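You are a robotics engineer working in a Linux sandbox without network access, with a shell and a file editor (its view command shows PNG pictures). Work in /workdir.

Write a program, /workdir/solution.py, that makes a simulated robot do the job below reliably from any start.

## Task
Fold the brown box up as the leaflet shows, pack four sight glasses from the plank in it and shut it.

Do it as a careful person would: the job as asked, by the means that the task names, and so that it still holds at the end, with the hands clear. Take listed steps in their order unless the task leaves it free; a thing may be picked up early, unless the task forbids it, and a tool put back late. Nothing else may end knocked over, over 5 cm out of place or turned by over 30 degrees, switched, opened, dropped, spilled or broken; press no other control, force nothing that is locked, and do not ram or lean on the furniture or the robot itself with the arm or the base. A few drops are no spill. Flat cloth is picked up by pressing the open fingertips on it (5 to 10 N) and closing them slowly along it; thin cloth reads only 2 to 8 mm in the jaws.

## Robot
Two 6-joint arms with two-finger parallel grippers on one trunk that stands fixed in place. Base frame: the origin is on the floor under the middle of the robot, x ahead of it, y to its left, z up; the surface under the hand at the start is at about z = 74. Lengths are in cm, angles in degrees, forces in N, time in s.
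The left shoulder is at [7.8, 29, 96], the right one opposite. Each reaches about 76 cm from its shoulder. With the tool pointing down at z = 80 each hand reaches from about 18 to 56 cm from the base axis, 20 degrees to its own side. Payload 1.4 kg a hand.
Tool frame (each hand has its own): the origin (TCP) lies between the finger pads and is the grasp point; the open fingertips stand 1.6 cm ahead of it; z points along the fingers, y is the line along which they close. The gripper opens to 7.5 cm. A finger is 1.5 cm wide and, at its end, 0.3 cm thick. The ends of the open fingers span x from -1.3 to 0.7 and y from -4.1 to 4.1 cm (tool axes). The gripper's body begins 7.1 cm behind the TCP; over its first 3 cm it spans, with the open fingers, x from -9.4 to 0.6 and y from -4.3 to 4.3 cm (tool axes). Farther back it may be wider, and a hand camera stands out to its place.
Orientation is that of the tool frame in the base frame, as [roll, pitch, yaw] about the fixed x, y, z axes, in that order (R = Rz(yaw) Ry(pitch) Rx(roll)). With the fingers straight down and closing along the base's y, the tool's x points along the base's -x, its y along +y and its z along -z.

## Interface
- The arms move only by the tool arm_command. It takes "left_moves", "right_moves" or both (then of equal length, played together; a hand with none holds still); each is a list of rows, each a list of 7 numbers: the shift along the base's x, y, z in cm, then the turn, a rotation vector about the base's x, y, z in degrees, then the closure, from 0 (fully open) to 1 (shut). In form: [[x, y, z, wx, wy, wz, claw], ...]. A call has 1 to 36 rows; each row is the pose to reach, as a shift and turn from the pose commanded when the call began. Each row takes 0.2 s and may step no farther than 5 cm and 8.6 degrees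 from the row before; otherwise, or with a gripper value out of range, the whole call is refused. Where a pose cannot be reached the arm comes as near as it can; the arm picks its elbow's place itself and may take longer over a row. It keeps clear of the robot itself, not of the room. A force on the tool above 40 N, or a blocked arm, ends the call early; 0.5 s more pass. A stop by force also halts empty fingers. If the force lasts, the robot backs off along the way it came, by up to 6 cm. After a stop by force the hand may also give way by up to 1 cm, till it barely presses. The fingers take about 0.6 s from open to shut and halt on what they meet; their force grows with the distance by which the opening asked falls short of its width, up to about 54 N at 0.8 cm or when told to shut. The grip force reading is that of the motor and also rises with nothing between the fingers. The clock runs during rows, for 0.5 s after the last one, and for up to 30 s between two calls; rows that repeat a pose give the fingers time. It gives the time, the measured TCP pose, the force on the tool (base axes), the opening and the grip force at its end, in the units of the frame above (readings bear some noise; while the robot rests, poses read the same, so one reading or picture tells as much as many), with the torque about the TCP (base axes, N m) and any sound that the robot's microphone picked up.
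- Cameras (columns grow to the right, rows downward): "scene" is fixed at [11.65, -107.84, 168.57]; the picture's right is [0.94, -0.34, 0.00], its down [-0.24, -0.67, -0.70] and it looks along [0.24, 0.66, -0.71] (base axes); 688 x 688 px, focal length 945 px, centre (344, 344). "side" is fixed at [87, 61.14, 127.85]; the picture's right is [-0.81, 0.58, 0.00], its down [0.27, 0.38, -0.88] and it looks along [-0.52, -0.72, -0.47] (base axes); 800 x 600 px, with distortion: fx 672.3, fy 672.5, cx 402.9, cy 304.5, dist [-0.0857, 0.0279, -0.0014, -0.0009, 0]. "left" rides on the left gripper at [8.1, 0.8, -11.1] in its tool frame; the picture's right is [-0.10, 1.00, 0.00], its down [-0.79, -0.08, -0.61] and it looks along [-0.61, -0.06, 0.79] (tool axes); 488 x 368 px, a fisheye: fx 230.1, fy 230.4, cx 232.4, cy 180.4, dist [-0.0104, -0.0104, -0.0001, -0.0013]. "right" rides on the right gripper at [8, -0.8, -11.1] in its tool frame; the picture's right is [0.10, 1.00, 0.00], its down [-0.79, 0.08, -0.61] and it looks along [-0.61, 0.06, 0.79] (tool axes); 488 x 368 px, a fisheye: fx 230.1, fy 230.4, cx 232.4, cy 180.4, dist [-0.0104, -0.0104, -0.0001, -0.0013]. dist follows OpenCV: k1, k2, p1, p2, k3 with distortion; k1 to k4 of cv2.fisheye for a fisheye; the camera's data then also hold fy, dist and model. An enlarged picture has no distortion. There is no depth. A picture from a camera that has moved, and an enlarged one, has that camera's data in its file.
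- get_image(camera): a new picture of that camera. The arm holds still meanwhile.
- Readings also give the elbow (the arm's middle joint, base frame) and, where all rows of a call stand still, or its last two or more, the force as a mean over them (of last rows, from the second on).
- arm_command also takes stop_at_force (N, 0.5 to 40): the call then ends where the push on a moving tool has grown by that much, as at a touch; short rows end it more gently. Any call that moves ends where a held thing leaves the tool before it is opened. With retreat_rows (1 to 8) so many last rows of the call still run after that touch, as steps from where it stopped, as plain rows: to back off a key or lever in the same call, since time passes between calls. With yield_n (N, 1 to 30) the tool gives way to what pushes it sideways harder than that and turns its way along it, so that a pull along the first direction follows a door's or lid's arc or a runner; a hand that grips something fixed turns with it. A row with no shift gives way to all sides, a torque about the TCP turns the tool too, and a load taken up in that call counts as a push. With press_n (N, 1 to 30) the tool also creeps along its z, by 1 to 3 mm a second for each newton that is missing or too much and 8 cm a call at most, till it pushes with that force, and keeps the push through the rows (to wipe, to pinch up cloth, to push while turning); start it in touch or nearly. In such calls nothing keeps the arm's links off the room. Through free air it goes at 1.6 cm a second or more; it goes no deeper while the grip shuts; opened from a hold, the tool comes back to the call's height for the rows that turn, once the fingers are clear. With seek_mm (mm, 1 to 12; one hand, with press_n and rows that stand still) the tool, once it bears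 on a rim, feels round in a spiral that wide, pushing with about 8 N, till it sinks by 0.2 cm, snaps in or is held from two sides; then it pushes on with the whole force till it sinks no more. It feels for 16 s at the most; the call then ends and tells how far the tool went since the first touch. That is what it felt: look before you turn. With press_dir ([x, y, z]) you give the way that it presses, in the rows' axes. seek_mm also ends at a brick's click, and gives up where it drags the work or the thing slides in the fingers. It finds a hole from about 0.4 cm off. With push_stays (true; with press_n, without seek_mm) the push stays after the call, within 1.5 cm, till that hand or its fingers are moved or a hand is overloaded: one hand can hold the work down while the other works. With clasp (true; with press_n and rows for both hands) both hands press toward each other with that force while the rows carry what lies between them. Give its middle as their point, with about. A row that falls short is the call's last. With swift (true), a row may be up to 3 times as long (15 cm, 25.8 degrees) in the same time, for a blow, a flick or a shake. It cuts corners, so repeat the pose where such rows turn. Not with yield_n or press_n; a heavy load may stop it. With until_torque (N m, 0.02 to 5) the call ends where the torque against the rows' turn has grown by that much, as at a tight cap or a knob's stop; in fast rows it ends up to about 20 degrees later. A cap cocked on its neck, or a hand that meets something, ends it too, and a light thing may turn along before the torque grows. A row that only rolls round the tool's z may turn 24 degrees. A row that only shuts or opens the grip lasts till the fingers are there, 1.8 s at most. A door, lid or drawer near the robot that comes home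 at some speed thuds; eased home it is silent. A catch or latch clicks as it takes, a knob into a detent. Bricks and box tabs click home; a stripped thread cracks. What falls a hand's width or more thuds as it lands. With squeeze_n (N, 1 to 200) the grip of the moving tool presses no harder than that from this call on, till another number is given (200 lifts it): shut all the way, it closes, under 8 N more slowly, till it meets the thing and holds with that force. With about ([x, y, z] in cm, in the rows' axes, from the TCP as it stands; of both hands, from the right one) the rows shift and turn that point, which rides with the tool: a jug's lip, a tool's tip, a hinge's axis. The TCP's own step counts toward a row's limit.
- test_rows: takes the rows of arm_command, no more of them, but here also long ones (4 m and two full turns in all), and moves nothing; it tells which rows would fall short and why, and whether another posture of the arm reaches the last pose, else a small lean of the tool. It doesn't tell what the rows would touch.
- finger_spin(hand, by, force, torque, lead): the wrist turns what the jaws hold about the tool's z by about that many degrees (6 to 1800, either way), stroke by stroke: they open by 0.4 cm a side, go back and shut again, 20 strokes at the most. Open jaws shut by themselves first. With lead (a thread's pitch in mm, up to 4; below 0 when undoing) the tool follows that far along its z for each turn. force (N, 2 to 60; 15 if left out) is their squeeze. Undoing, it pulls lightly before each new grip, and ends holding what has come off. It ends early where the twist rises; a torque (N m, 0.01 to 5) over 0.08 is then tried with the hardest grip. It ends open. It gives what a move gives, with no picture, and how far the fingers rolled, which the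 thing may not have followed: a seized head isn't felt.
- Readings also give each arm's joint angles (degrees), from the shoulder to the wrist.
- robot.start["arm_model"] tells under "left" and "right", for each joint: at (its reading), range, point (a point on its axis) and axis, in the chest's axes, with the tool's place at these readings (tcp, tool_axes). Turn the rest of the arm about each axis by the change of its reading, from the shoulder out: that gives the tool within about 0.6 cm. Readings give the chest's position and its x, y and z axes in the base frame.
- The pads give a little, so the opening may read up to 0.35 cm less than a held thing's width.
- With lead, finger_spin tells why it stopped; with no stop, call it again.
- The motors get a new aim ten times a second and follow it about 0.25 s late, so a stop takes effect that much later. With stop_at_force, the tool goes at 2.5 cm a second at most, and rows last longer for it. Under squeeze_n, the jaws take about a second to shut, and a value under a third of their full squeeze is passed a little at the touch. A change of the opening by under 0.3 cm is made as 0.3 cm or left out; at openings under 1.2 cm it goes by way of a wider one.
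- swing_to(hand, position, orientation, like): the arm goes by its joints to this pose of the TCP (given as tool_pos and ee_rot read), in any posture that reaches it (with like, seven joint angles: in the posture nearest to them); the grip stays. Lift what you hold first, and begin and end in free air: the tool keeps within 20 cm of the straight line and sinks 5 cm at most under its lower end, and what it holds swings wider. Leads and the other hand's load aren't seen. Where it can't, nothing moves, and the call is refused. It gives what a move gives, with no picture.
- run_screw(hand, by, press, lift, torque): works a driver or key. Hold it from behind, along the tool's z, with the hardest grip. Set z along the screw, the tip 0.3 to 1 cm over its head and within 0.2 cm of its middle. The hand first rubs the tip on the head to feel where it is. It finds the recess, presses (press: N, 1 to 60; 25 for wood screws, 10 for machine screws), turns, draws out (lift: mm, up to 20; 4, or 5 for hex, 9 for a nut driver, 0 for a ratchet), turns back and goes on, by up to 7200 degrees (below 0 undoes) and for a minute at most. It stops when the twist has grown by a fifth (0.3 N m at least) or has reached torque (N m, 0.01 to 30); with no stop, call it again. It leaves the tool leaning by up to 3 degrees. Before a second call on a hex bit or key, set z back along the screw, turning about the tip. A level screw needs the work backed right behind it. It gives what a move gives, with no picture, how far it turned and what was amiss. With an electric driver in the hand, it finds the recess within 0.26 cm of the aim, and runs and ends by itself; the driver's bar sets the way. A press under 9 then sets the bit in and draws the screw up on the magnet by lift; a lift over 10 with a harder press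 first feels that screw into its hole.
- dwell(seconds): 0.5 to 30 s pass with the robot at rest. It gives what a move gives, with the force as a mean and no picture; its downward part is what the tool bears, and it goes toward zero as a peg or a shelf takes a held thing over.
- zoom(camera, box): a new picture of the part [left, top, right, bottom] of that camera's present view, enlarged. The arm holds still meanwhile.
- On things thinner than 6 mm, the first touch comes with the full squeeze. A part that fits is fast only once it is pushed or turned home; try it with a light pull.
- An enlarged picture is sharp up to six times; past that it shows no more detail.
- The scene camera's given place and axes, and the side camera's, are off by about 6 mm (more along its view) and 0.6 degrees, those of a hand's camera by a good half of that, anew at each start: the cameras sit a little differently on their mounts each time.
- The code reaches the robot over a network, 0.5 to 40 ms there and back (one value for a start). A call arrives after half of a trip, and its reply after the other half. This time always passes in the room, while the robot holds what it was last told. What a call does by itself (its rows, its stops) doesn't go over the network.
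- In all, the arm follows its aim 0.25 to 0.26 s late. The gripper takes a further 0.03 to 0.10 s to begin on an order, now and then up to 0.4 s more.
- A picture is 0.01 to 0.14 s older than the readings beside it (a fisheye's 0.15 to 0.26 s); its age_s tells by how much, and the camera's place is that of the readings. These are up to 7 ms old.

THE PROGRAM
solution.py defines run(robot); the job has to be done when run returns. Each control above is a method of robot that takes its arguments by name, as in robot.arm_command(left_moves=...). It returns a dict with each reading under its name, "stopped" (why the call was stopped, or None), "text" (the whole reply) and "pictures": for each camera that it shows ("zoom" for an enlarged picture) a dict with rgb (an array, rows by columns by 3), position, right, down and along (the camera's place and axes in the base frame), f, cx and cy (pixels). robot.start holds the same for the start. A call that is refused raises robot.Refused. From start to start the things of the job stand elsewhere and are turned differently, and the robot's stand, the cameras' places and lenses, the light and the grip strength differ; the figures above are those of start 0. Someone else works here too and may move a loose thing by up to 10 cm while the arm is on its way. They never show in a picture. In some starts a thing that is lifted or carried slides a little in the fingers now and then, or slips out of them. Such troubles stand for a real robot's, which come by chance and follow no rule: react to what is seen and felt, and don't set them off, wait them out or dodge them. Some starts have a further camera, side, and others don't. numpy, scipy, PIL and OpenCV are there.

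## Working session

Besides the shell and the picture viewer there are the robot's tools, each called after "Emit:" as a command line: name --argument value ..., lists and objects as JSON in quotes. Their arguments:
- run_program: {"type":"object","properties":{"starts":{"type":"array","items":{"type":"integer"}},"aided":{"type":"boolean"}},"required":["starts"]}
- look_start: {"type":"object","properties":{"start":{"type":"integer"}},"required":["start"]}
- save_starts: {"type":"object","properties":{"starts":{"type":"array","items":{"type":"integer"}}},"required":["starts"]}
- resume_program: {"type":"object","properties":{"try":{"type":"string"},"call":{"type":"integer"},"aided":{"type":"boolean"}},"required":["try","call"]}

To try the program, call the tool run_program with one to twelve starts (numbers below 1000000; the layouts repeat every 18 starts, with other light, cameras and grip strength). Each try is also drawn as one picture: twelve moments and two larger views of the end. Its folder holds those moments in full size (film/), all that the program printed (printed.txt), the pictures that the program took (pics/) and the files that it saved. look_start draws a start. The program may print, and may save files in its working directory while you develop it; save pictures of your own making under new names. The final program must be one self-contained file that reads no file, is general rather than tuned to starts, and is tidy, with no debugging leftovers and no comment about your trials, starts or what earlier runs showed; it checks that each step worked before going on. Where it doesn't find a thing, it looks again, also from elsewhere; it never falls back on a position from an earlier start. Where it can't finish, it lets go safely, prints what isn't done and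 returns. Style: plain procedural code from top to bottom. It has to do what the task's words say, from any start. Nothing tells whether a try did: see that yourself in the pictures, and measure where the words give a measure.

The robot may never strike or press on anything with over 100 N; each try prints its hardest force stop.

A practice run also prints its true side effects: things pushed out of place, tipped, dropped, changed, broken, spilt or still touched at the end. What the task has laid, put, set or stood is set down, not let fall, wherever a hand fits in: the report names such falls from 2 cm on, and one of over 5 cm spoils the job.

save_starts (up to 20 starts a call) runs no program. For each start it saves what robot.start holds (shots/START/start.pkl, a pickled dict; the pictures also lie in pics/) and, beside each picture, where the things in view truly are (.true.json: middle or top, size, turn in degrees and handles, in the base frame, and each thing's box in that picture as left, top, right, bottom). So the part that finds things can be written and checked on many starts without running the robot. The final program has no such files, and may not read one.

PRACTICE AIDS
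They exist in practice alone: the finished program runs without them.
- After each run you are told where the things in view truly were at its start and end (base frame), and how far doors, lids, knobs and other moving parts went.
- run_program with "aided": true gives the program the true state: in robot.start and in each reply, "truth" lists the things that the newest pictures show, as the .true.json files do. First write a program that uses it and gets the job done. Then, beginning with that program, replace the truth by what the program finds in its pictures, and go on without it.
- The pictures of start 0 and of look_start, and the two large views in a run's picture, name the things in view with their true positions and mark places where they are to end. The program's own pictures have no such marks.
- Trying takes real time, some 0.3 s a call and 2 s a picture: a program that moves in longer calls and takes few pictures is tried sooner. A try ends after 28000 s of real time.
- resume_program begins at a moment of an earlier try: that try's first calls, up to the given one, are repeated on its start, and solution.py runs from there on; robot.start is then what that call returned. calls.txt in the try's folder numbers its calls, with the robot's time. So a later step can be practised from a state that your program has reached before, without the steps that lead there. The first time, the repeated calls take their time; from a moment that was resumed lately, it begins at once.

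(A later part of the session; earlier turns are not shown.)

```bash
cd /workdir; ls; wc -l p?.py; cat p1.py
```

```text
all.sh
c1.py
c10.py
c11.py
c2.py
c3.py
c4.py
c5.py
c6.py
c7.py
c8.py
c9.py
cal.pkl
crop.py
dbg.py
dd.sh
dry.py
dry_extra.py
dry_extra2.py
e1.py
e2.py
ed.py
flex.pkl
kin.py
l.sh
lg.py
log.pkl
log2.pkl
mk.py
mont.py
old
p1.py
p2.py
p3.py
p4.py
p5.py
p6.py
p7.py
pics
rect.py
runs
shots
sm.py
solution.py
start0
t.py
view
ws.py
x1.py
x2.py
x3.py
x4.py
y1.py
y2.py
  374 p1.py
  356 p2.py
  250 p3.py
  245 p4.py
  284 p5.py
  212 p6.py
   47 p7.py
 1768 total
"""Fold the mailer box, pack four sight glasses in it and shut it.

Lengths are in cm, angles in degrees and forces in N. A hand's place is that of the point midway between its
fingertips. The box frame stands on the table under the middle of the base: u runs along the front wall, away from
the robot, v points to the front wall and z up. Directions in the table's plane are azimuths: 0 is +u, 90 is +v.
"""
import re
from contextlib import suppress
from itertools import product
from types import SimpleNamespace

import cv2
import numpy as np
from scipy.optimize import least_squares
from scipy.spatial import cKDTree
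from scipy.spatial.distance import cdist
from scipy.spatial.transform import Rotation

TABLE = 74.0
OPEN = 7.5
EX, EY, UP = np.eye(3)
ZERO = np.zeros(3)
HANDS = ('left', 'right')
OTHER = {'left': 'right', 'right': 'left'}
S = SimpleNamespace()  # all that is known about the arms, the table and the box


class Trouble(Exception):
    """A step has not gone as it should."""


# ---------------------------------------------------------------------------------------------- vectors and turns

def sind(deg):
    return np.sin(np.radians(deg))


def cosd(deg):
    return np.cos(np.radians(deg))


def norm(v):
    return np.linalg.norm(v, axis=-1)


def unit(v):
    return np.asarray(v, float) / norm(v)


def rot(axis, deg):
    """The turn about an axis by an angle, or by each of many."""
    x, y, z = unit(axis)
    K = np.array([[0, -z, y], [z, 0, -x], [-y, x, 0]])
    a = np.radians(deg)[..., None, None]
    return np.eye(3) + np.sin(a) * K + (1 - np.cos(a)) * (K @ K)


def rotvec(R):
    return Rotation.from_matrix(R).as_rotvec(degrees=True)


def from_rotvec(v):
    return Rotation.from_rotvec(v, degrees=True).as_matrix()


def tool(camera, *leans):
    """Fingers down with the camera's side at an azimuth; each (azimuth, angle) then swings the tips that way."""
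    R = rot(UP, camera) @ np.diag([1., -1, -1])
    for toward, deg in leans:
        R = rot((sind(toward), -cosd(toward), 0), deg) @ R
    return R


# ------------------------------------------------------------------------------------------------ model of an arm

BASE = {'left': np.array([6., 30, 96]), 'right': np.array([6., -30, 96])}
UPPER_ARM, FOREARM, ELBOW_KINK = 26.4, np.hypot(24.5, 6), np.degrees(np.arctan2(6, 24.5))
LOWEST = np.array([-140, -88, ELBOW_KINK + 5, -88, -88, -118.])
HIGHEST = np.array([140, 118, 175, 88, 88, 118.])
STIFFNESS = np.array([260, 470, 330, 16, 18, 13.])  # of the joints, N m per radian
FRICTION = np.array([0, 0, 0, .6, .55, .6])  # how far it keeps the joints behind their motors
FLIP = np.diag([-1., 1, -1])
CAPSULES = [  # link (hand, wrist, forearm, upper arm), both ends, radius, the share of the opening that it moves by
    (0, (-.2, 0, -.4), (-1.2, 0, -6.6), .5, .5),
    (0, (-.2, 0, -.4), (-1.2, 0, -6.6), .5, -.5),
    (0, (-.5, 0, -7.6), (-9.5, 0, -7.6), 1.2, 0),
    (0, (1, 3.9, -10.3), (-9.5, 4.2, -8.9), .6, 0),
    (0, (1, -3.9, -10.3), (-9.5, -4.2, -8.9), .6, 0),
    (0, (-4.4, 0, -11.6), (-4.4, 0, -18.2), 2.9, 0),
    (0, (-2, 0, -12.8), (9, 0, -13.6), 1.2, 0),
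    (1, (0, 0, 0), (.5, 0, -7.9), 3.3, 0),
    (1, (2.6, 0, -5), (7.2, 0, -7.1), 3.3, 0),
    (2, (-24.5, 0, .5), (.5, 0, 0), 4.1, 0),
    (3, (0, 0, 0), (0, 0, -26), 4.5, 0)]
BALL_AT = np.vstack([np.linspace(c[1], c[2], 8) for c in CAPSULES])
BALL_LINK, BALL_RADIUS, BALL_SHARE = (np.repeat([c[i] for c in CAPSULES], 8) for i in (0, 3, 4))


def links(hand, q):
    """For joint angles: the fingertips' place, the tool's axes, the joints' places and axes, the links' axes."""
    q = np.asarray(q, float)
    plane = rot(UP, q[..., 0])
    upper = plane @ rot(EY, q[..., 1])
    fore = plane @ rot(EY, q[..., 1] + q[..., 2] - 90)
    wrist = plane @ rot(EY, q[..., 1] + q[..., 2] + q[..., 3] - 180)
    R = wrist @ rot(EX, q[..., 4]) @ rot(UP, q[..., 5]) @ FLIP
    shoulder = BASE[hand] + 2 * plane[..., 0]
    elbow = shoulder + UPPER_ARM * upper[..., 2]
    bend = elbow + fore @ [24.5, 0, 6]
    centre = bend - 7.4 * wrist[..., 2]
    places = np.stack([shoulder - 2 * plane[..., 0], shoulder, elbow, bend, centre, centre], -2)
    axes = np.stack([plane[..., 2], plane[..., 1], plane[..., 1], plane[..., 1], wrist[..., 0], -R[..., 2]], -2)
    return centre + R @ [4.4, 0, 18.23], R, places, axes, (wrist, fore, upper)


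def solve(hand, p, R, least_bend=12):
    """Joint angles for a pose. Beyond reach the elbow's angle falls under the straight arm's."""
    d = p - R @ [4.4, 0, 18.23] - BASE[hand]
    q1 = np.degrees(np.arctan2(d[..., 1], d[..., 0]))
    M = rot(UP, -q1) @ R @ FLIP
    pitch = np.degrees(np.arctan2(M[..., 0, 2], M[..., 2, 2]))
    q5 = -np.degrees(np.arcsin(np.clip(M[..., 1, 2], -1, 1)))
    q6 = np.degrees(np.arctan2(M[..., 1, 0], M[..., 1, 1]))
    r, z = norm(d[..., :2]) - 2 + 7.4 * sind(pitch), d[..., 2] + 7.4 * cosd(pitch)
    c = (r * r + z * z - UPPER_ARM ** 2 - FOREARM ** 2) / (2 * UPPER_ARM * FOREARM)
    bend = np.degrees(np.arccos(np.clip(c, -1, 1)) - np.arccosh(np.maximum(c, 1)))
    b = np.maximum(bend, least_bend)
    q2 = np.degrees(np.arctan2(r, z) - np.arctan2(FOREARM * sind(b), UPPER_ARM + FOREARM * cosd(b)))
    return np.stack([q1, q2, bend + ELBOW_KINK, pitch - q2 - b - ELBOW_KINK + 180, q5, q6], -1)


def motors_for(hand, p, R):
    """The motors' angles that truly bring the hand to a pose."""
    return solve(hand, p - S.error[hand][6:9], R) - S.error[hand][:6]


def pose_at(hand, q):
    """Where the hand truly is with the motors at these angles."""
    p, R = links(hand, q + S.error[hand][:6])[:2]
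    return p + S.error[hand][6:9], R


def balls(hand, q, w, truly=True):
    """Centres of the balls that fill the arm: as it truly stands, or as the robot believes."""
    error = S.error[hand] * truly
    p, R, places, _, (wrist, fore, upper) = links(hand, q + error[:6])
    frames = np.stack([R, wrist, fore, upper], -3)[..., BALL_LINK, :, :]
    origins = np.stack([p, places[..., 3, :], places[..., 3, :], places[..., 2, :]], -2)[..., BALL_LINK, :]
    return origins + np.einsum('...ij,...j->...i', frames, BALL_AT + w * BALL_SHARE[:, None] * EY) + error[6:9]


def shelf_gap(points):
    """How far points are from the shelf that carries the arms."""
    return norm(np.maximum(np.abs(points - [4.1, 0, 82.3]) - [12.2, 43, 2.6], 0))


def reach_room(hand, q):
    """How far a posture is from the joints' stops, from the straight arm and from the robot's body."""
    stops = np.minimum(q - LOWEST, HIGHEST - q).min(-1)
    stretch = (q[..., 2] - ELBOW_KINK - 12 + min(0, S.error[hand][2])) / 3
    b, radius = balls(hand, q, 0, False)[..., BALL_LINK < 2, :], BALL_RADIUS[BALL_LINK < 2]
    shelf = shelf_gap(b) - radius
    column = norm(b[..., :2] - BASE[hand][:2]) - radius - 4
    return np.minimum(np.minimum(stops, stretch), np.minimum(shelf, column).min(-1))


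def arm_gap(hand, q, w):
    """The gap to the other arm."""
    other, gaps = OTHER[hand], []
    for truly in (True, False):
        mine = balls(hand, q, w, truly)
        d = cdist(mine.reshape(-1, 3), balls(other, S.motors[other], opening(other), truly)) - BALL_RADIUS
        gaps.append((d.min(1).reshape(mine.shape[:-1]) - BALL_RADIUS).min(-1))
    return np.minimum(*gaps)


# ------------------------------------------------------------------------------------------------------- readings

def read_pose(hand, reading):
    R = Rotation.from_euler('xyz', reading[hand + '_ee_rot'], degrees=True).as_matrix()
    return np.array(reading[hand + '_tool_pos']) + 1.6 * R[:, 2], R


def pose(hand):
    return pose_at(hand, solve(hand, *read_pose(hand, S.reading), 0))


def here(hand):
    """Where the point of the tool that is being steered has got to."""
    p, R = pose(hand)
    return p + R @ S.aim[hand]['at']


def force(hand):
    return np.array(S.reading[hand + '_contact_force'])


def load_centre(hand):
    """Where the table bears the hand, from between its fingertips."""
    moment = 100 * np.array(S.reading[hand + '_moment']) + np.cross(-1.6 * pose(hand)[1][:, 2], force(hand))
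    return np.cross(UP, moment) / max(5, force(hand)[2])


def opening(hand):
    return S.reading[hand + '_opening']


def grip(hand):
    return S.reading[hand + '_finger_force']


# --------------------------------------------------------------------------------------------------------- motion
# An aim is a dict: the point `at` of the tool is to be at p, with the tool's axes R and the opening w, while the
# force F acts on it. `bias` is what the joints are given on top to overcome their friction. A waypoint holds the
# entries that change, and may ask for at least n rows.

STILL = dict(n=2)  # a waypoint that lets the joints settle


def take_over(hand, w):
    """Go on from where the hand is, as the robot does after a stop."""
    S.sent[hand] = read_pose(hand, S.reading)
    S.motors[hand] = solve(hand, *S.sent[hand], 0)
    S.lead[hand] = S.motors[hand], np.zeros(6)
    at = S.aim[hand]['at'] if hand in S.aim else ZERO
    p, R = pose(hand)
    S.aim[hand] = dict(p=p + R @ at, R=R, w=w, F=ZERO, at=at, bias=np.zeros(6))


def steer_by(hand, at):
    aim = S.aim[hand]
    S.aim[hand] = dict(aim, p=aim['p'] + aim['R'] @ (at - aim['at']), at=at)


def command_for(hand, aim):
    """The motors' angles for an aim, allowing for the joints' give under its force."""
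    q = motors_for(hand, aim['p'] - aim['R'] @ aim['at'], aim['R'])
    q[2] = max(q[2], ELBOW_KINK + 12 - S.error[hand][2])
    places, axes = links(hand, q)[2:4]
    torque = np.sum(axes * np.cross((aim['p'] - places) / 100, aim['F']), 1)
    return q - np.degrees(torque / STIFFNESS) + aim['bias']


def overcome_friction(hand, q):
    """Lead each joint by what its friction takes, in the way that it last moved."""
    before, lead = S.lead[hand]
    S.lead[hand] = q, np.clip(lead + 4 * (q - before), -FRICTION, FRICTION)
    return np.clip(q + S.lead[hand][1], LOWEST + .3, HIGHEST - .3)


def strides(a, b, step, turn):
    """How many rows it takes from one pose to another."""
    return int(np.ceil(max(norm(b[0] - a[0]) / step, norm(rotvec(b[1] @ a[1].T)) / turn, 1e-3)))


def aims_through(hand, waypoints, step, turn):
    aims, a = [], S.aim[hand]
    for waypoint in waypoints:
        b = {key: waypoint.get(key, a[key]) for key in a}
        n = max(waypoint.get('n', 1), strides(*(links(hand, command_for(hand, x)) for x in (a, b)), step, turn))
        for t in np.arange(1, n + 1) / n:
            aim = {key: a[key] + t * (b[key] - a[key]) for key in a}
            aims.append(dict(aim, R=from_rotvec(t * rotvec(b['R'] @ a['R'].T)) @ a['R']))
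        a = b
    return aims


def move_hands(waypoints, step=3.5, turn=7.5, **options):
    """Take one hand or both through waypoints. Tells whether they got through without a stop by force."""
    aims = {hand: aims_through(hand, ways, step, turn) for hand, ways in waypoints.items()}
    rows, last = [], {hand: S.motors[hand] for hand in aims}
    for i in range(max(map(len, aims.values()))):
        aim = {hand: aims[hand][min(i, len(aims[hand]) - 1)] for hand in aims}
        q = {hand: overcome_friction(hand, command_for(hand, aim[hand])) for hand in aims}
        n = max(strides(links(hand, last[hand]), links(hand, q[hand]), 4.5, 8.45) for hand in aims)
        n += n > 1
        rows += [{hand: (aim[hand], last[hand] + (q[hand] - last[hand]) * k / n) for hand in aims}
                 for k in range(1, n + 1)]
        last = q
    while rows:
        batch, moves = rows[:36], {}
        for hand in aims:
            (p0, R0), (p, R) = S.sent[hand], links(hand, [row[hand][1] for row in batch])[:2]
            claw = [np.clip(1 - row[hand][0]['w'] / OPEN, 0, 1) for row in batch]
            shift = p - p0 - 1.6 * (R[..., 2] - R0[:, 2])
            moves[hand + '_moves'] = np.c_[shift, rotvec(R @ R0.T), claw].tolist()
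        S.reading = S.robot.arm_command(**moves, **options)
        S.heard += str(S.reading.get('heard', ''))
        for hand in aims:
            S.aim[hand], S.motors[hand] = batch[-1][hand]
            S.sent[hand] = links(hand, S.motors[hand])[:2]
        short = [str(text) for key, text in S.reading.items() if 'out of reach' in key]
        why = S.reading['stopped'] or ' '.join(short)
        if why:
            for hand in HANDS if 'limit' in why else aims:
                take_over(hand, S.aim[hand]['w'])
            if any(float(cm) > 3 for cm in re.findall(r'short by ([\d.]+) cm', why)):
                raise Trouble('an arm could not get where it was sent')
            if S.reading['stopped'] and 'left the tool' not in why:
                return False
            rest = rows[int(re.search(r'row (\d+)', why)[1]) - (not short):]
            return not rest or move_hands({hand: [row[hand][0] for row in rest] for hand in aims}, 4.4, 8.4, **options)
        rows = rows[36:]
    return True


def move(hand, *waypoints, **options):
    return move_hands({hand: waypoints}, **options)


def wait(seconds):
    S.reading = S.robot.dwell(seconds=seconds)
    S.heard += str(S.reading.get('heard', ''))


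def trim(hand, tries=3):
    """Take out what sag and friction leave between the hand and its aim."""
    for _ in range(tries):
        aim = S.aim[hand]
        if norm(aim['p'] - here(hand)) < .15:
            return
        places, axes = links(hand, S.motors[hand])[2:4]
        effect = np.c_[np.radians(np.cross(axes, aim['p'] - places)), .12 * axes]
        off = np.r_[aim['p'] - here(hand), .12 * rotvec(aim['R'] @ pose(hand)[1].T)]
        change = np.linalg.solve(effect @ effect.T + .001 * np.eye(6), effect @ off)
        bias = aim['bias'] + change / max(1, np.abs(change).max() / 3)
        move(hand, dict(bias=bias / max(1, np.abs(bias).max() / 6)))


def touch_down(hand, height):
    """Sink in small steps till something of about this height bears the hand."""
    before = force(hand)[2]
    for _ in range(14):
        move(hand, dict(p=S.aim[hand]['p'] - .2 * UP))
        z = here(hand)[2]
        if force(hand)[2] - before > (4 if z < height + .3 else 9) and z - S.aim[hand]['p'][2] > .05:
            return
    raise Trouble('the hand found nothing to bear on')


def press(hand, newtons, tries=4):
    """Press down with this force where the hand stands."""
    move(hand, dict(p=here(hand), F=newtons * UP, n=3))
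    for _ in range(tries):
        missing = newtons * UP - force(hand)
        if norm(missing) < 2.5:
            return
        move(hand, dict(p=here(hand), F=S.aim[hand]['F'] + .6 * missing, n=2))


def keep_pressing(hand, newtons):
    """The force to ask for next so that the hand goes on pressing down this hard."""
    return S.aim[hand]['F'] + .7 * (newtons - force(hand)[2]) * UP


def land(hand, p, R, at=ZERO, high=4):
    """Set a point of the open hand down on p."""
    move(hand, dict(p=p + high * UP, R=R, w=OPEN, F=ZERO, at=at), STILL)
    trim(hand, 1)
    move(hand, dict(p=p + .8 * UP), STILL, step=1.5)
    trim(hand, 2)
    touch_down(hand, p[2])


def lift(hand, height=8):
    """Stop pressing and rise till the fingertips are this high over the table."""
    steer_by(hand, ZERO)
    p = S.aim[hand]['p']
    move(hand, dict(F=ZERO), dict(p=p + max(0, TABLE + height - p[2]) * UP, bias=np.zeros(6)))


def let_go(hand, w=4.):
    move(hand, dict(p=here(hand), w=w, F=ZERO, n=3), squeeze_n=200)
    lift(hand)
```

```bash
cd /workdir; cat p2.py
```

```text
# ----------------------------------------------------------------------------------------------- model of the box
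# The box's state is a dict: the place x, y, z of its frame, the turns psi, pitch and roll, and each panel's angle.

def die_cut():
    """For each panel: the panel it hangs on, a point of the crease, the way it lies when flat, and its outline."""
    def mirrored(half):
        return half + [(-u, v) for u, v in half[::-1]]

    panels = {
        'base': (None, (0, 0), (0, 1), mirrored([(8.25, -8.68), (8.25, 8.65)])),
        'front': ('base', (0, 8.65), (0, 1), mirrored([(8.3, 8.65), (8.3, 12.97)])),
        'top': ('front', (0, 12.97), (0, 1), mirrored([(7.85, 12.97), (7.85, 13.72)])),
        'inner': ('top', (0, 13.72), (0, 1),
                  mirrored([(7.7, 13.72), (7.7, 17.7), (6.2, 17.7), (6.2, 18), (2.9, 18), (2.9, 17.7)])),
        'back': ('base', (0, -8.68), (0, -1), mirrored([(8.3, -13.05), (8.3, -8.68)])),
        'lid': ('back', (0, -13.05), (0, -1), mirrored([(7.78, -29.35), (7.78, -13.05)])),
        'tuck': ('lid', (0, -29.35), (0, -1), mirrored([(6.05, -32.8), (7.2, -29.35)]))}
    for s, side in SIDES.items():
        for name, parent, crease, way, outline in (
                (side, 'base', (8.25, 0), (s, 0), [(8.25, -8.35), (12.48, -8.35), (12.48, 8.35), (8.25, 8.35)]),
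                (side + ' front ear', side, (0, 8.33), (0, 1),
                 [(8.45, 8.33), (12.3, 8.33), (12.3, 11.9), (11.3, 13.9), (8.45, 13.9)]),
                (side + ' back ear', side, (0, -8.33), (0, -1),
                 [(8.45, -13.4), (11.3, -13.4), (12.3, -11.6), (12.3, -8.33), (8.45, -8.33)]),
                (side + ' wing', 'lid', (7.78, 0), (s, 0),
                 [(7.78, -28.7), (11.2, -27.4), (11.2, -17.7), (10.3, -15), (7.78, -13.65)])):
            panels[name] = parent, (s * crease[0], crease[1]), way, [(s * u, v) for u, v in outline][::s]
    return panels


def rim_points():
    """Points along both faces of all panels' edges, the edges' directions there, and the panels' numbers."""
    rows = []
    for i, (_, _, _, outline) in enumerate(PANELS.values()):
        for a, b in zip(np.array(outline), np.roll(outline, -1, 0)):
            n = max(2, int(norm(b - a) / .45))
            rows += [[*(a + (k + .5) / n * (b - a)), z, *unit(b - a), 0, i] for z in (0, CARD) for k in range(n)]
    rows = np.array(rows)
    return rows[:, :3], rows[:, 3:6], rows[:, 6].astype(int)


def face_points():
    """Points spread evenly over all panels, and the panels' numbers."""
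    rows = np.array([(u, v, CARD / 2, i) for i, panel in enumerate(PANELS.values())
                     for u, v in product(np.arange(-12, 12.1, 1.2), np.arange(-32.5, 18, 1.2))
                     if cv2.pointPolygonTest(np.float32(panel[3]), (u, v), False) >= 0])
    return rows[:, :3], rows[:, 3].astype(int)


CARD = .3
SIDES = {1: 'far', -1: 'near'}
PANELS = die_cut()
RIM, RIM_WAY, RIM_PANEL = rim_points()
FACE, FACE_PANEL = face_points()


def box_frame(box):
    return (rot(UP, box['psi']) @ rot(EX, -box['pitch']) @ rot(EY, box['roll']),
            np.array([box['x'], box['y'], TABLE + box['z']]))


def frame_numbers(B, origin):
    """The entries of a state that put the box frame there."""
    psi, tip, roll = Rotation.from_matrix(B).as_euler('ZXY', degrees=True)
    return dict(x=origin[0], y=origin[1], z=origin[2] - TABLE, psi=psi, pitch=-tip, roll=roll)


def panel_frames(box):
    """For each panel the turn and shift that take it from the flat drawing to its place in the room."""
    frames = {None: box_frame(box)}
    for name, (parent, crease, way, _) in PANELS.items():
        R, t = frames[parent]
        if box.get(name):
            Q, a = rot((way[1], -way[0], 0), box[name]), np.array([*crease, CARD / 2])
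            R, t = R @ Q, t + R @ (a - Q @ a)
        frames[name] = R, t
    del frames[None]
    return frames


def in_room(box, points, panels):
    R, t = map(np.array, zip(*panel_frames(box).values()))
    return np.einsum('nij,nj->ni', R[panels], points) + t[panels]


def point(u, v, z):
    B, origin = box_frame(S.box)
    return origin + B @ [u, v, z]


def vector(u, v, z):
    return box_frame(S.box)[0] @ [u, v, z]


def facing(camera, *leans):
    return box_frame(S.box)[0] @ tool(camera, *leans)


# ------------------------------------------------------------------------------------------------------- pictures

def true_camera(name, picture, read, error):
    """A camera's place and axes, given how far the arm and the camera's mount are off."""
    position, axes = picture['position'], np.c_[picture['right'], picture['down'], picture['along']]
    if name not in HANDS:
        return position + error[9:12], from_rotvec(error[12:]) @ axes
    p, R = links(name, solve(name, *read, 0) + error[:6])[:2]
    on_tool = read[1].T @ (position - read[0]) + error[9:12]
    return p + error[6:9] + R @ on_tool, R @ from_rotvec(error[12:]) @ read[1].T @ axes


def to_pixels(view, camera, points):
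    x, y, z = np.moveaxis((points - camera[0]) @ camera[1], -1, 0)
    lens = view['picture']
    if lens.get('model') == 'fisheye':
        r = np.hypot(x, y) + 1e-9
        angle = np.minimum(np.arctan2(r, z), 1.7)
        scale = angle * np.polyval([*lens['dist'][::-1], 1], angle * angle) / r
    else:
        scale = 1 / np.maximum(z, 1e-3)
    return np.stack([lens['cx'] + lens['f'] * x * scale, lens['cy'] + lens.get('fy', lens['f']) * y * scale], -1)


def sample(image, pixels):
    flat = np.clip(pixels, -9, 9999).reshape(-1, 1, 2).astype(np.float32) - .5
    parts = [cv2.remap(image, flat[i:i + 30000], None, cv2.INTER_LINEAR) for i in range(0, len(flat), 30000)]
    return np.concatenate(parts).reshape(pixels.shape[:-1])


def blur(image, sigma):
    return cv2.GaussianBlur(image.astype(np.float32), (0, 0), sigma)


TABLE_COLOUR = np.array([64, 85, 69])  # in white light


def make_view(name, picture, reading):
    """A picture with its camera and with maps of what looks like card, table, robot and glass, and of its gradients."""
    rgb = blur(picture['rgb'], .7)
    r, g, b = np.moveaxis(rgb, -1, 0)
    green = (g > 1.1 * r) & (g > 1.04 * b) & (g > 25)
    if green.sum() > 2000:
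        S.gain[name] = TABLE_COLOUR / np.median(rgb[green], 0)
    r, g, b = np.moveaxis(rgb * S.gain.get(name, 1), -1, 0)
    red, yellow, light = (r - g) / (r + g + 12), (g - b) / (g + b + 12), (r + g + b) / 3
    brown = np.minimum(red / .08, yellow / .11) * (yellow < .35)
    colour = np.hypot(red, yellow)
    blind = (colour < .075) & (light < 100) | (light < 16)
    slopes = np.gradient(np.log(blur(picture['rgb'].mean(2), .8) + 12))[::-1]
    read = read_pose(name, reading) if name in HANDS else None
    return dict(name=name, picture=picture, read=read, camera=true_camera(name, picture, read, S.error[name]),
                brown=brown, colour=colour, blind=np.float32(blind), table=np.float32((red < -.07) & (yellow > 0)),
                card=np.float32(np.where(blind, 0, np.where(brown > .55, 1, -1))),
                blue=np.clip((b - r) / 100, 0, 1) * (b > g + 8), slopes=slopes)


def look(*names):
    """Views from cameras, once the arms have come to rest."""
    wait(.5)
    return [make_view(name, S.robot.get_image(camera=name)['pictures'][name], S.reading) for name in names]


# ------------------------------------------------------------------------------- fitting the model to the pictures

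def nudged(view, box):
    """The camera of a view with the small errors that a fit has allowed it."""
    d = [box.get((id(view), i), 0) for i in range(6)]
    return view['camera'][0] + d[:3], from_rotvec(d[3:]) @ view['camera'][1]


def silhouette(view, pixels, scale, with_edges):
    mask = np.zeros(np.multiply(view['brown'].shape, scale), np.uint8)
    corners = np.int32(np.round((scale * np.clip(pixels, -3000, 3000) - .5) * 16))
    for i in range(len(PANELS)):
        low, high = (corners[(RIM_PANEL == i) & (RIM[:, 2] == z)] for z in (0, CARD))
        cv2.fillPoly(mask, [low], 1, shift=4)
        cv2.fillPoly(mask, [high], 1, shift=4)
        for quad in np.stack([low, high, np.roll(high, 1, 0), np.roll(low, 1, 0)], 1) if with_edges else ():
            cv2.fillConvexPoly(mask, quad, 1, shift=4)
    return mask.astype(np.float32)


def cover(views, box):
    """The area of card that the model covers in the views, less the area of other things."""
    rim = in_room(box, RIM, RIM_PANEL)
    return sum((silhouette(v, to_pixels(v, v['camera'], rim), 1, False) * v['card']).sum() for v in views)


def rim_in_view(view, box):
    """The rim points' pixels, the rim's normals there, and whether it is seen from the side."""
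    camera = nudged(view, box)
    pixels = to_pixels(view, camera, in_room(box, RIM, RIM_PANEL))
    along = to_pixels(view, camera, in_room(box, RIM + .2 * RIM_WAY, RIM_PANEL)) - pixels
    return pixels, along[:, ::-1] * [1, -1] / (norm(along)[:, None] + 1e-9), norm(along) > .25


def outline(view, box):
    """The rim points on the model's silhouette: their numbers, pixels and outward normals."""
    pixels, normal, sideways = rim_in_view(view, box)
    probes = pixels[:, None] + normal[:, None] * np.array([-4, -1.2, 1.2, 4])[:, None]
    inside = sample(silhouette(view, pixels, 2, True), 2 * probes) > .5
    side = 1 * (inside[:, 1] & ~inside[:, 2] & ~inside[:, 3]) - (inside[:, 2] & ~inside[:, 1] & ~inside[:, 0])
    shown = (pixels > 3).all(1) & (pixels < np.array(view['brown'].shape[::-1]) - 3).all(1)
    i = np.flatnonzero((side != 0) & shown & sideways)
    return i, pixels[i], normal[i] * side[i, None]


def card_edges(view, pixels, normals, reach):
    """Whether the card ends within reach along each normal, and where."""
    steps = np.arange(-reach - 3, reach + 3.6, .5)
    probes = pixels[:, None] + normals[:, None] * steps[:, None]
    brown, blind = sample(view['brown'], probes), sample(view['blind'], probes)
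    j = np.arange(6, len(steps) - 7)
    inside, outside = np.maximum(brown[:, j - 3], brown[:, j - 5]), np.minimum(brown[:, j + 4], brown[:, j + 6])
    middle = (np.minimum(inside, 1.1) + outside) / 2
    ends = (inside > .7) & (outside < .45) & (brown[:, j] >= middle) & (brown[:, j + 1] < middle)
    ends &= np.minimum(blind[:, j + 4], blind[:, j + 7]) < .5
    at = steps[j] + .5 * (brown[:, j] - middle) / np.maximum(brown[:, j] - brown[:, j + 1], 1e-6)
    nearest = np.argmin(np.where(ends, np.abs(steps[j]), 1e3), 1)
    return ends.any(1), at[np.arange(len(pixels)), nearest]


def fit(views, box, spread, reaches=(14, 8, 5, 3, 3)):
    """Change the state, within its spread, till its silhouette lies on the card's edges.

    Gives the state, the covariance of the entries in `spread`, and whether the views bear the state out.
    """
    spreads = {**spread, **{(id(v), i): .08 if i < 3 else .25 for v in views for i in range(6)}}
    names, sigma = list(spreads), np.array(list(spreads.values()), float)
    start = np.array([box.get(name, 0.) for name in names])
    values, firmness = start, np.diag(sigma ** -2)

    def state(values):
        return {**box, **dict(zip(names, values))}

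    def misfit(values):
        x = state(values)
        return np.concatenate([np.sum((to_pixels(v, nudged(v, x), in_room(x, RIM[i], RIM_PANEL[i])) - to) * n, 1)
                               for v, i, to, n in found])

    for reach in reaches:
        found = []
        for view in views:
            i, pixels, normals = outline(view, state(values))
            if len(i):
                ok, at = card_edges(view, pixels, normals, reach)
                found.append((view, i[ok], (pixels + at[:, None] * normals)[ok], normals[ok]))
        if sum(len(f[1]) for f in found) < 10:
            break
        off = misfit(values)
        J = np.array([misfit(values + .05 * e) - off for e in np.eye(len(names))]).T / .05
        change, scale = np.zeros(len(names)), max(.6, reach / 4)
        for _ in range(5):
            weight = (1 + ((off + J @ change) / scale) ** 2) ** -2 / (2 * scale) ** 2
            firmness = J.T @ (J * weight[:, None]) + np.diag(sigma ** -2)
            change = -np.linalg.solve(firmness, J.T @ (weight * off) + (values - start) / sigma ** 2)
        values = values + change
    good, bad = agreement(views, state(values))
    n = len(spread)
    return ({**box, **dict(zip(spread, values))}, np.linalg.inv(firmness)[:n, :n], good > 50 and bad < .2 * good)


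def agreement(views, box):
    """How many points of the silhouette the views bear out, and how many they contradict."""
    good = bad = 0
    for view in views:
        i, pixels, normals = outline(view, box)
        if len(i):
            ok = card_edges(view, pixels, normals, 2)[0]
            probes = pixels + normals * np.array([-3, 3, 8, 14, 22])[:, None, None]
            table = sample(view['table'], probes) > .9
            wrong = table[0] | (sample(view['card'], probes[1]) > .9) & table[2:].any(0)
            good, bad = good + ok.sum(), bad + (wrong & ~ok).sum()
    return good, bad


def search(views, box, reach, turn):
    """States, the likeliest first, with the box shifted and turned on the table to where the views show card."""
    steps = np.linspace(-reach, reach, 2 * min(17, round(reach)) + 1)
    shifts = np.array([(x, y, 0) for x, y in product(steps, steps)])
    found = []
    for psi in box['psi'] + np.arange(-turn, turn + 1, 5):
        points = in_room(dict(box, psi=psi), FACE[::4], FACE_PANEL[::4]) + shifts[:, None]
        score = sum(sample(v['card'], to_pixels(v, v['camera'], points)).sum(1) for v in views)
        x, y, _ = shifts[np.argmax(score)]
        found.append((score.max(), dict(box, x=box['x'] + x, y=box['y'] + y, psi=(psi + 180) % 360 - 180)))
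    return [state for _, state in sorted(found, key=lambda f: -f[0])]


def credit(views, box):
    good, bad = agreement(views, box)
    return good - 2 * bad


def measure(views, box, spread, guesses):
    """Fit the state, starting from each of the guessed angles of some panels; gives what `fit` does for the best."""
    for name, angles in guesses.items():
        fits = [fit(views, dict(box, **{name: angle}), spread)[0] for angle in angles]
        box = max(fits, key=lambda x: credit(views, x))
    return fit(views, box, spread)


ON_TABLE = dict(x=2, y=2, psi=5)


def see(spread=None, guesses=None, cameras=HANDS):
    """Bring the box's state up to date. If it is not where it was, search for it with the scene camera too."""
    spread, guesses = {**ON_TABLE, **(spread or {})}, guesses or {}
    views = look(*cameras)
    box, _, sure = measure(views, S.box, spread, guesses)
    if not sure:
        views += look(*(name for name in (*HANDS, 'scene') if name not in cameras))
        tries = [measure(views, x, spread, guesses) for x in [S.box] + search(views, S.box, 14, 25)[:3]]
        box, _, sure = max(tries, key=lambda t: (t[2], cover(views, t[0])))
    if not sure:
        raise Trouble('the box is not to be seen as it should be')
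    S.box = box
    return views


def flap_angle(views, name):
    """The angle at which a flap's rim lies on edges in the pictures, also where it stands before other card."""
    _, crease, way, _ = PANELS[name]
    i = (RIM_PANEL == list(PANELS).index(name)) & ((RIM[:, :2] - crease) @ way > .8)

    def merit(angle):
        box = dict(S.box, **{name: angle})
        total = credit(views, box) / 80
        for view in views:
            pixels, normals, _ = rim_in_view(view, box)
            probes = pixels[i] + normals[i] * np.arange(-1.5, 2)[:, None, None]
            slope = np.abs(sum(sample(image, probes) * n for image, n in zip(view['slopes'], normals[i].T))).max(0)
            total += np.mean(np.minimum(slope / .06, 1) * (sample(view['brown'], probes).max(0) > .6))
        return total

    return max(np.arange(0., 112, 4), key=merit)


GLASS_RADIUS, GLASS_HEIGHT, PLANK_HEIGHT = 2.6, 2., .8


def find_glasses(views, floor):
    """Middles of the blue rings that stand on something of this height."""
    xs, ys = np.arange(10, 75, .15), np.arange(-45, 50, .15)
    grid = np.stack(np.meshgrid(xs, ys, TABLE + floor + GLASS_HEIGHT, indexing='ij'), -1)[:, :, 0]
    r = np.hypot(*np.mgrid[-22:23, -22:23]) * .15
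    ring, rest = np.abs(r - GLASS_RADIUS + .3) < .25, (np.abs(r - GLASS_RADIUS - .4) < .25) | (r < 1.3)
    kernel = np.float32(ring / ring.sum() - rest / rest.sum())
    score = np.max([cv2.filter2D(sample(v['blue'], to_pixels(v, v['camera'], grid)), -1, kernel) for v in views], 0)
    glasses, least = [], max(.12, .25 * score.max())
    while score.max() > least:
        middle = grid[np.unravel_index(np.argmax(score), score.shape)]
        glasses.append(middle - GLASS_HEIGHT / 2 * UP)
        score[norm(grid - middle) < 1.8 * GLASS_RADIUS] = 0
    return glasses
```

```bash
cd /workdir; cat p3.py
```

```text
# ------------------------------------------------------------------------------------- planning where the arms go

def path_room(hand, q, w, card):
    """For postures: the room to the arm's own limits, the other arm, the table's things, the box, and ahead."""
    b = balls(hand, q, w)
    return np.stack([reach_room(hand, q), arm_gap(hand, q, w), (b[..., 2] - BALL_RADIUS).min(-1) - TABLE - 5,
                     (card.query(b, distance_upper_bound=8)[0] - BALL_RADIUS).min(-1),
                     58 - (b[..., 0] + BALL_RADIUS).max(-1)], -1).clip(max=2)


def go(hand, p, R, w=None):
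    """Take the hand to a pose through free air, by its joints and round whatever is in the way."""
    steer_by(hand, ZERO)
    aim, card = S.aim[hand], cKDTree(in_room(S.box, FACE, FACE_PANEL))
    w = aim['w'] if w is None else w
    widest = max(w, opening(hand))
    ends = np.array([motors_for(hand, aim['p'], aim['R']), motors_for(hand, p, R)])
    ends[:, 2] = np.maximum(ends[:, 2], ELBOW_KINK + 12 - S.error[hand][2])
    room_at_ends = path_room(hand, ends, widest, card)
    chance, best, least = np.random.default_rng(0), None, np.inf
    corners = np.linspace(*ends, 4)
    for scatter, count in ((0, 1), (8, 30), (20, 60), (35, 60), (12, 40), (6, 40)):
        routes = np.repeat([corners if scatter > 15 or best is None else best], count, 0).astype(float)
        routes[:, 1:3] += scatter * (chance.normal(size=(count, 1, 6)) + .5 * chance.normal(size=(count, 2, 6)))
        q = np.concatenate([np.linspace(routes[:, i], routes[:, i + 1], 12, axis=1) for i in range(3)], 1)
        needed = np.min([room + .1 * np.abs(q - end).max(-1)[..., None] for end, room in zip(ends, room_at_ends)], 0)
        lack = (np.minimum(needed, 2) - path_room(hand, q, widest, card)).max((1, 2)).clip(0)
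        cost = norm(np.diff(routes, axis=1)).sum(1) + 300 * lack
        if cost.min() < least:
            best, least, short = routes[np.argmin(cost)], cost.min(), lack[np.argmin(cost)]
        if short < .4:
            break
    if short > 1.3 or room_at_ends[1, 1] < .3:
        raise Trouble(f'there is no free way for the {hand} hand')
    length = np.r_[0, np.cumsum(np.abs(np.diff(best, axis=0)).max(1) + 1e-6)]
    stops = np.linspace(0, length[-1], int(length[-1] / 4.5) + 2)[1:]
    q = np.array([np.interp(stops, length, joint) for joint in best.T]).T
    waypoints = [dict(p=p, R=R, w=w, F=ZERO, bias=np.zeros(6)) for p, R in zip(*pose_at(hand, q))]
    move(hand, *waypoints, STILL, step=4.4, turn=8.4)


def hover(hand, waypoint):
    """Go to a waypoint through free air and settle on it."""
    at = waypoint.get('at', ZERO)
    go(hand, waypoint['p'] - waypoint['R'] @ at, waypoint['R'], waypoint.get('w'))
    steer_by(hand, at)
    trim(hand)


def tip_poses(waypoints):
    return (np.array([x['p'] - x['R'] @ x.get('at', ZERO) for x in waypoints]), np.array([x['R'] for x in waypoints]))


def choose(hand, waypoints_for, choices, enough=4):
    """The first choice whose waypoints leave the arm enough room, or else the roomiest; a retry asks for more."""
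    rooms = []
    for choice in choices:
        waypoints = waypoints_for(choice)
        q = motors_for(hand, *tip_poses(waypoints))
        rooms.append(min(reach_room(hand, q).min(), 1.5 * arm_gap(hand, q, waypoints[0].get('w', OPEN)).min()))
    return choices[np.argmax(np.minimum(rooms, enough + 3 * S.retries))]


def viewpoint(target, azimuth, height, distance, roll=0):
    """A waypoint from which the hand's camera looks at a target past the open fingers."""
    R = tool(azimuth + roll, (azimuth + 180, 90 - height))
    R = R @ rot(EY, 12)
    return dict(p=target - distance * R @ rot(EY, -12) @ UP - R @ [8, 0, -12.7], R=R, w=OPEN)


def watch(hand, target, azimuths, heights, distances, aside=-np.inf):
    """Look at a target from the first of these places that suits the arm, the hand keeping to its own side."""
    ways = [viewpoint(target, azimuth, height, distance, roll) for distance, height, azimuth, roll
            in product(distances, heights, azimuths, (0, 45, -45, 90, -90))]
    q = motors_for(hand, *tip_poses(ways))
    off = (np.sign(BASE[hand][1]) * (balls(hand, q, OPEN)[..., 1] - target[1]))[:, BALL_LINK < 2].min(-1)
    room = path_room(hand, q, OPEN, cKDTree(in_room(S.box, FACE, FACE_PANEL))).min(-1)
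    way = ways[np.argmax(np.min([reach_room(hand, q) / 2 - 1, room, (off - aside) / 3 + 2], 0))]
    go(hand, way['p'], way['R'], OPEN)


def stand_by(hand):
    """Have the idle hand watch the box from well off."""
    if hand == 'left':
        watch(hand, point(0, 0, 2), (95, 110, 125), (45, 36), (42, 48), 24)
    else:
        watch(hand, point(0, 0, 2), (245, 230, 215), (45, 37, 30), (42, 36), 14)


def take_stock(*names):
    """Look at the box from well off and find the angles of these panels anew."""
    for hand in HANDS:
        stand_by(hand)
    walls = [name for name in names if any(panel[0] == name for panel in PANELS.values()) or name == 'inner']
    views = see(dict.fromkeys(walls, 12), dict.fromkeys(walls, (8, 35, 62, 90)))
    S.box.update({name: flap_angle(views, name) for name in names if name not in walls})
    peek('stock', False)  # dev


def park(hand):
    """Take the hand out of the other's way."""
    go(hand, BASE[hand] * [1, 1.5, 1] + [24, 0, 0], tool(180))


# -------------------------------------------------------------------------- finding the blank, calibrating the arms

ERROR_SPREAD = np.repeat([3, 1.2, .25, .35], [6, 3, 3, 3])  # joints' offsets, the arm's place, mount's shift and turn
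FREE_POSE = dict(x=3, y=3, z=3, psi=6, pitch=8, roll=8)
FINGER_POINTS = np.array([[.65, -3.9, 0], [.65, 3.9, 0]])


def find_blank():
    """Find the flat blank with the scene camera; if the arms hide it, put them aside and look again."""
    for _ in range(2):
        views = look('scene')
        tries = [fit(views, x, ON_TABLE) for x in search(views, dict(S.box, x=42, y=-12, z=0, psi=0), 34, 180)[:6]]
        box, _, sure = max(tries, key=lambda t: (t[2], cover(views, t[0])))
        if sure:
            S.box = box
            return views
        for hand in HANDS:
            park(hand)
    raise Trouble('the flat box is nowhere to be seen')


def survey_poses(hand, count):
    """Poses from which the hand's camera sees the blank, as unlike each other as can be."""
    target = point(0, -8 if hand == 'right' else 3, 0)
    ways = [viewpoint(target, azimuth, height, 27, roll) for height, azimuth, roll
            in product((75, 58, 45), range(0, 360, 30), (0, 45, -45, 90, -90))]
    q = motors_for(hand, *tip_poses(ways))
    room = np.minimum(reach_room(hand, q) - 3, path_room(hand, q, OPEN, cKDTree([ZERO])).min(-1))
    good = list(np.flatnonzero((room >= min(2, np.sort(room)[-3 * count])) & (q[:, 1] > -25)))
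    chosen = good[:1]
    while len(chosen) < count:
        chosen.append(max(good, key=lambda i: norm((q[chosen] - q[i]) * [1.5, 1, 1, 1, 1.5, .6]).min()))
    return [ways[i] for i in sorted(chosen, key=lambda i: q[i, 5])]


def fingertip_pixels(views):
    """Where the open fingers' points are in a hand's pictures: they stay grey while the background changes."""
    view, colour = views[0], blur(np.mean([np.minimum(v['colour'], .2) for v in views], 0), .5)
    p, R = view['read']
    tips = []
    for x, y in np.int32(to_pixels(view, true_camera(view['name'], view['picture'], view['read'], np.zeros(15)),
                                   p + FINGER_POINTS @ R.T)):
        patch = colour[y - 22:y + 30, x - 22:x + 22]
        grey = np.uint8(patch < (np.median(patch[:8]) + np.percentile(patch, 3)) / 2)
        labels = cv2.connectedComponents(grey)[1]
        rows, columns = np.nonzero(labels == np.argmax(np.bincount(labels[grey > 0])))
        top = rows <= rows.min() + 1
        tips.append([x - 21.5 + columns[top].mean(), y - 22 + rows.min()])
    return np.array(tips)


def solve_errors(sightings):
    """The errors of arms and cameras, and the blank's place, that best explain how each view showed the blank."""
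    names = (*HANDS, 'scene')
    firsts = {hand: next(view for view, _, _ in sightings if view['name'] == hand) for hand in HANDS}
    tips = {hand: fingertip_pixels([view for view, _, _ in sightings if view['name'] == hand]) for hand in HANDS}

    def unpack(values):
        errors = dict(zip(names, values[3:].reshape(3, 15) * ERROR_SPREAD * [[1], [1], [2.5]]))
        return dict(S.box, x=values[0], y=values[1], psi=values[2]), errors

    def misfit(values):
        box, errors = unpack(values)
        (B, origin), parts = box_frame(box), []
        for view, seen, whiten in sightings:
            position, axes = true_camera(view['name'], view['picture'], view['read'], errors[view['name']])
            Q = view['camera'][1] @ axes.T
            shown = frame_numbers(Q @ B, view['camera'][0] + Q @ (origin - position))
            parts.append(whiten @ [(shown[key] - seen[key] + 180) % 360 - 180 for key in FREE_POSE])
        for hand, view in firsts.items():
            p, R = view['read']
            camera = true_camera(hand, view['picture'], view['read'], errors[hand] * (np.arange(15) >= 9))
            parts.append((to_pixels(view, camera, p + FINGER_POINTS @ R.T) - tips[hand]).ravel() / 1.2)
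        return np.concatenate([*parts, values[3:]])

    start = np.r_[S.box['x'], S.box['y'], S.box['psi'], np.zeros(45)]
    result = least_squares(misfit, least_squares(misfit, start, max_nfev=8).x, loss='soft_l1', f_scale=2, max_nfev=12)
    return *unpack(result.x), norm(result.fun[:6 * len(sightings)].reshape(-1, 6))


def sighting(view):
    """The blank's pose as one view shows it, and the matrix that weighs a misfit of it; None if it does not."""
    fits = [fit([view], x, FREE_POSE, (22, 14, 8, 5, 3, 3)) for x in [S.box, *search([view], S.box, 7, 10)[:3]]]
    box, covariance, sure = max(fits, key=lambda f: credit([view], f[0]))
    return (view, box, np.linalg.cholesky(np.linalg.inv(covariance)).T) if sure else None


def calibrate():
    """Look at the flat blank from many postures and work out how far the arms and cameras are from their readings."""
    views = find_blank()
    park('left')
    for hand in ('right', 'left'):
        for way in survey_poses(hand, 6):
            go(hand, way['p'], way['R'], OPEN)
            views += look(hand)
        park(hand)
    views += look('scene')
    sightings = [found for found in map(sighting, views) if found]
    while True:
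        names = [view['name'] for view, _, _ in sightings]
        if min(map(names.count, HANDS)) < 4 or names.count('scene') < 2:
            raise Trouble('the views of the flat box do not agree')
        box, errors, misfits = solve_errors(sightings)
        if misfits.max() < 6:
            break
        del sightings[np.argmax(misfits)]
    S.box, S.error = box, errors
    for view in views:
        view['camera'] = true_camera(view['name'], view['picture'], view['read'], errors[view['name']])
    for hand in HANDS:
        p, R = pose_at(hand, S.motors[hand])
        S.aim[hand] = dict(S.aim[hand], p=p, R=R)
    map_table(views)


MAP_ORIGIN, MAP_STEP, MAP_SHAPE = np.array([5., -85.]), .5, (150, 270)


def map_table(views):
    """Note where the table's near edge runs and how far each spot of the table is from other things."""
    cells = np.stack([*np.indices(MAP_SHAPE) * MAP_STEP + MAP_ORIGIN[:, None, None], np.full(MAP_SHAPE, TABLE)], -1)
    free = np.zeros(MAP_SHAPE, bool)
    for view in views:
        bare = sample(cv2.erode(view['table'], np.ones((3, 3))), to_pixels(view, view['camera'], cells)) > .5
        free |= bare & (norm(cells - view['camera'][0]) < 2.6 * (view['camera'][0][2] - TABLE))
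    middle = np.abs(cells[0, :, 1] - S.box['y']) < 30
    S.edge = np.percentile(cells[np.argmax(free, 0), 0, 0][middle & free.any(0)], 20) - MAP_STEP
    free |= cKDTree(in_room(S.box, FACE, FACE_PANEL)).query(cells)[0] < 2.2
    free |= cells[..., 0] < S.edge + 1.5
    S.clear = cv2.distanceTransform(np.uint8(free), cv2.DIST_L2, 5) * MAP_STEP


def clearance(points):
    """How far points are from the other things on the table, seen from above."""
    return sample(S.clear, (points[..., 1::-1] - MAP_ORIGIN[::-1]) / MAP_STEP + .5)


def begin(robot):
    S.robot, S.reading, S.heard, S.retries = robot, robot.start, '', 0
    S.error = {name: np.zeros(15) for name in (*HANDS, 'scene')}
    S.box = dict(x=0., y=0., z=-TABLE, psi=0., pitch=0., roll=0., **dict.fromkeys(PANELS, 0.))
    S.aim, S.sent, S.motors, S.lead, S.gain = {}, {}, {}, {}, {}
    for hand in HANDS:
        take_over(hand, OPEN)
```

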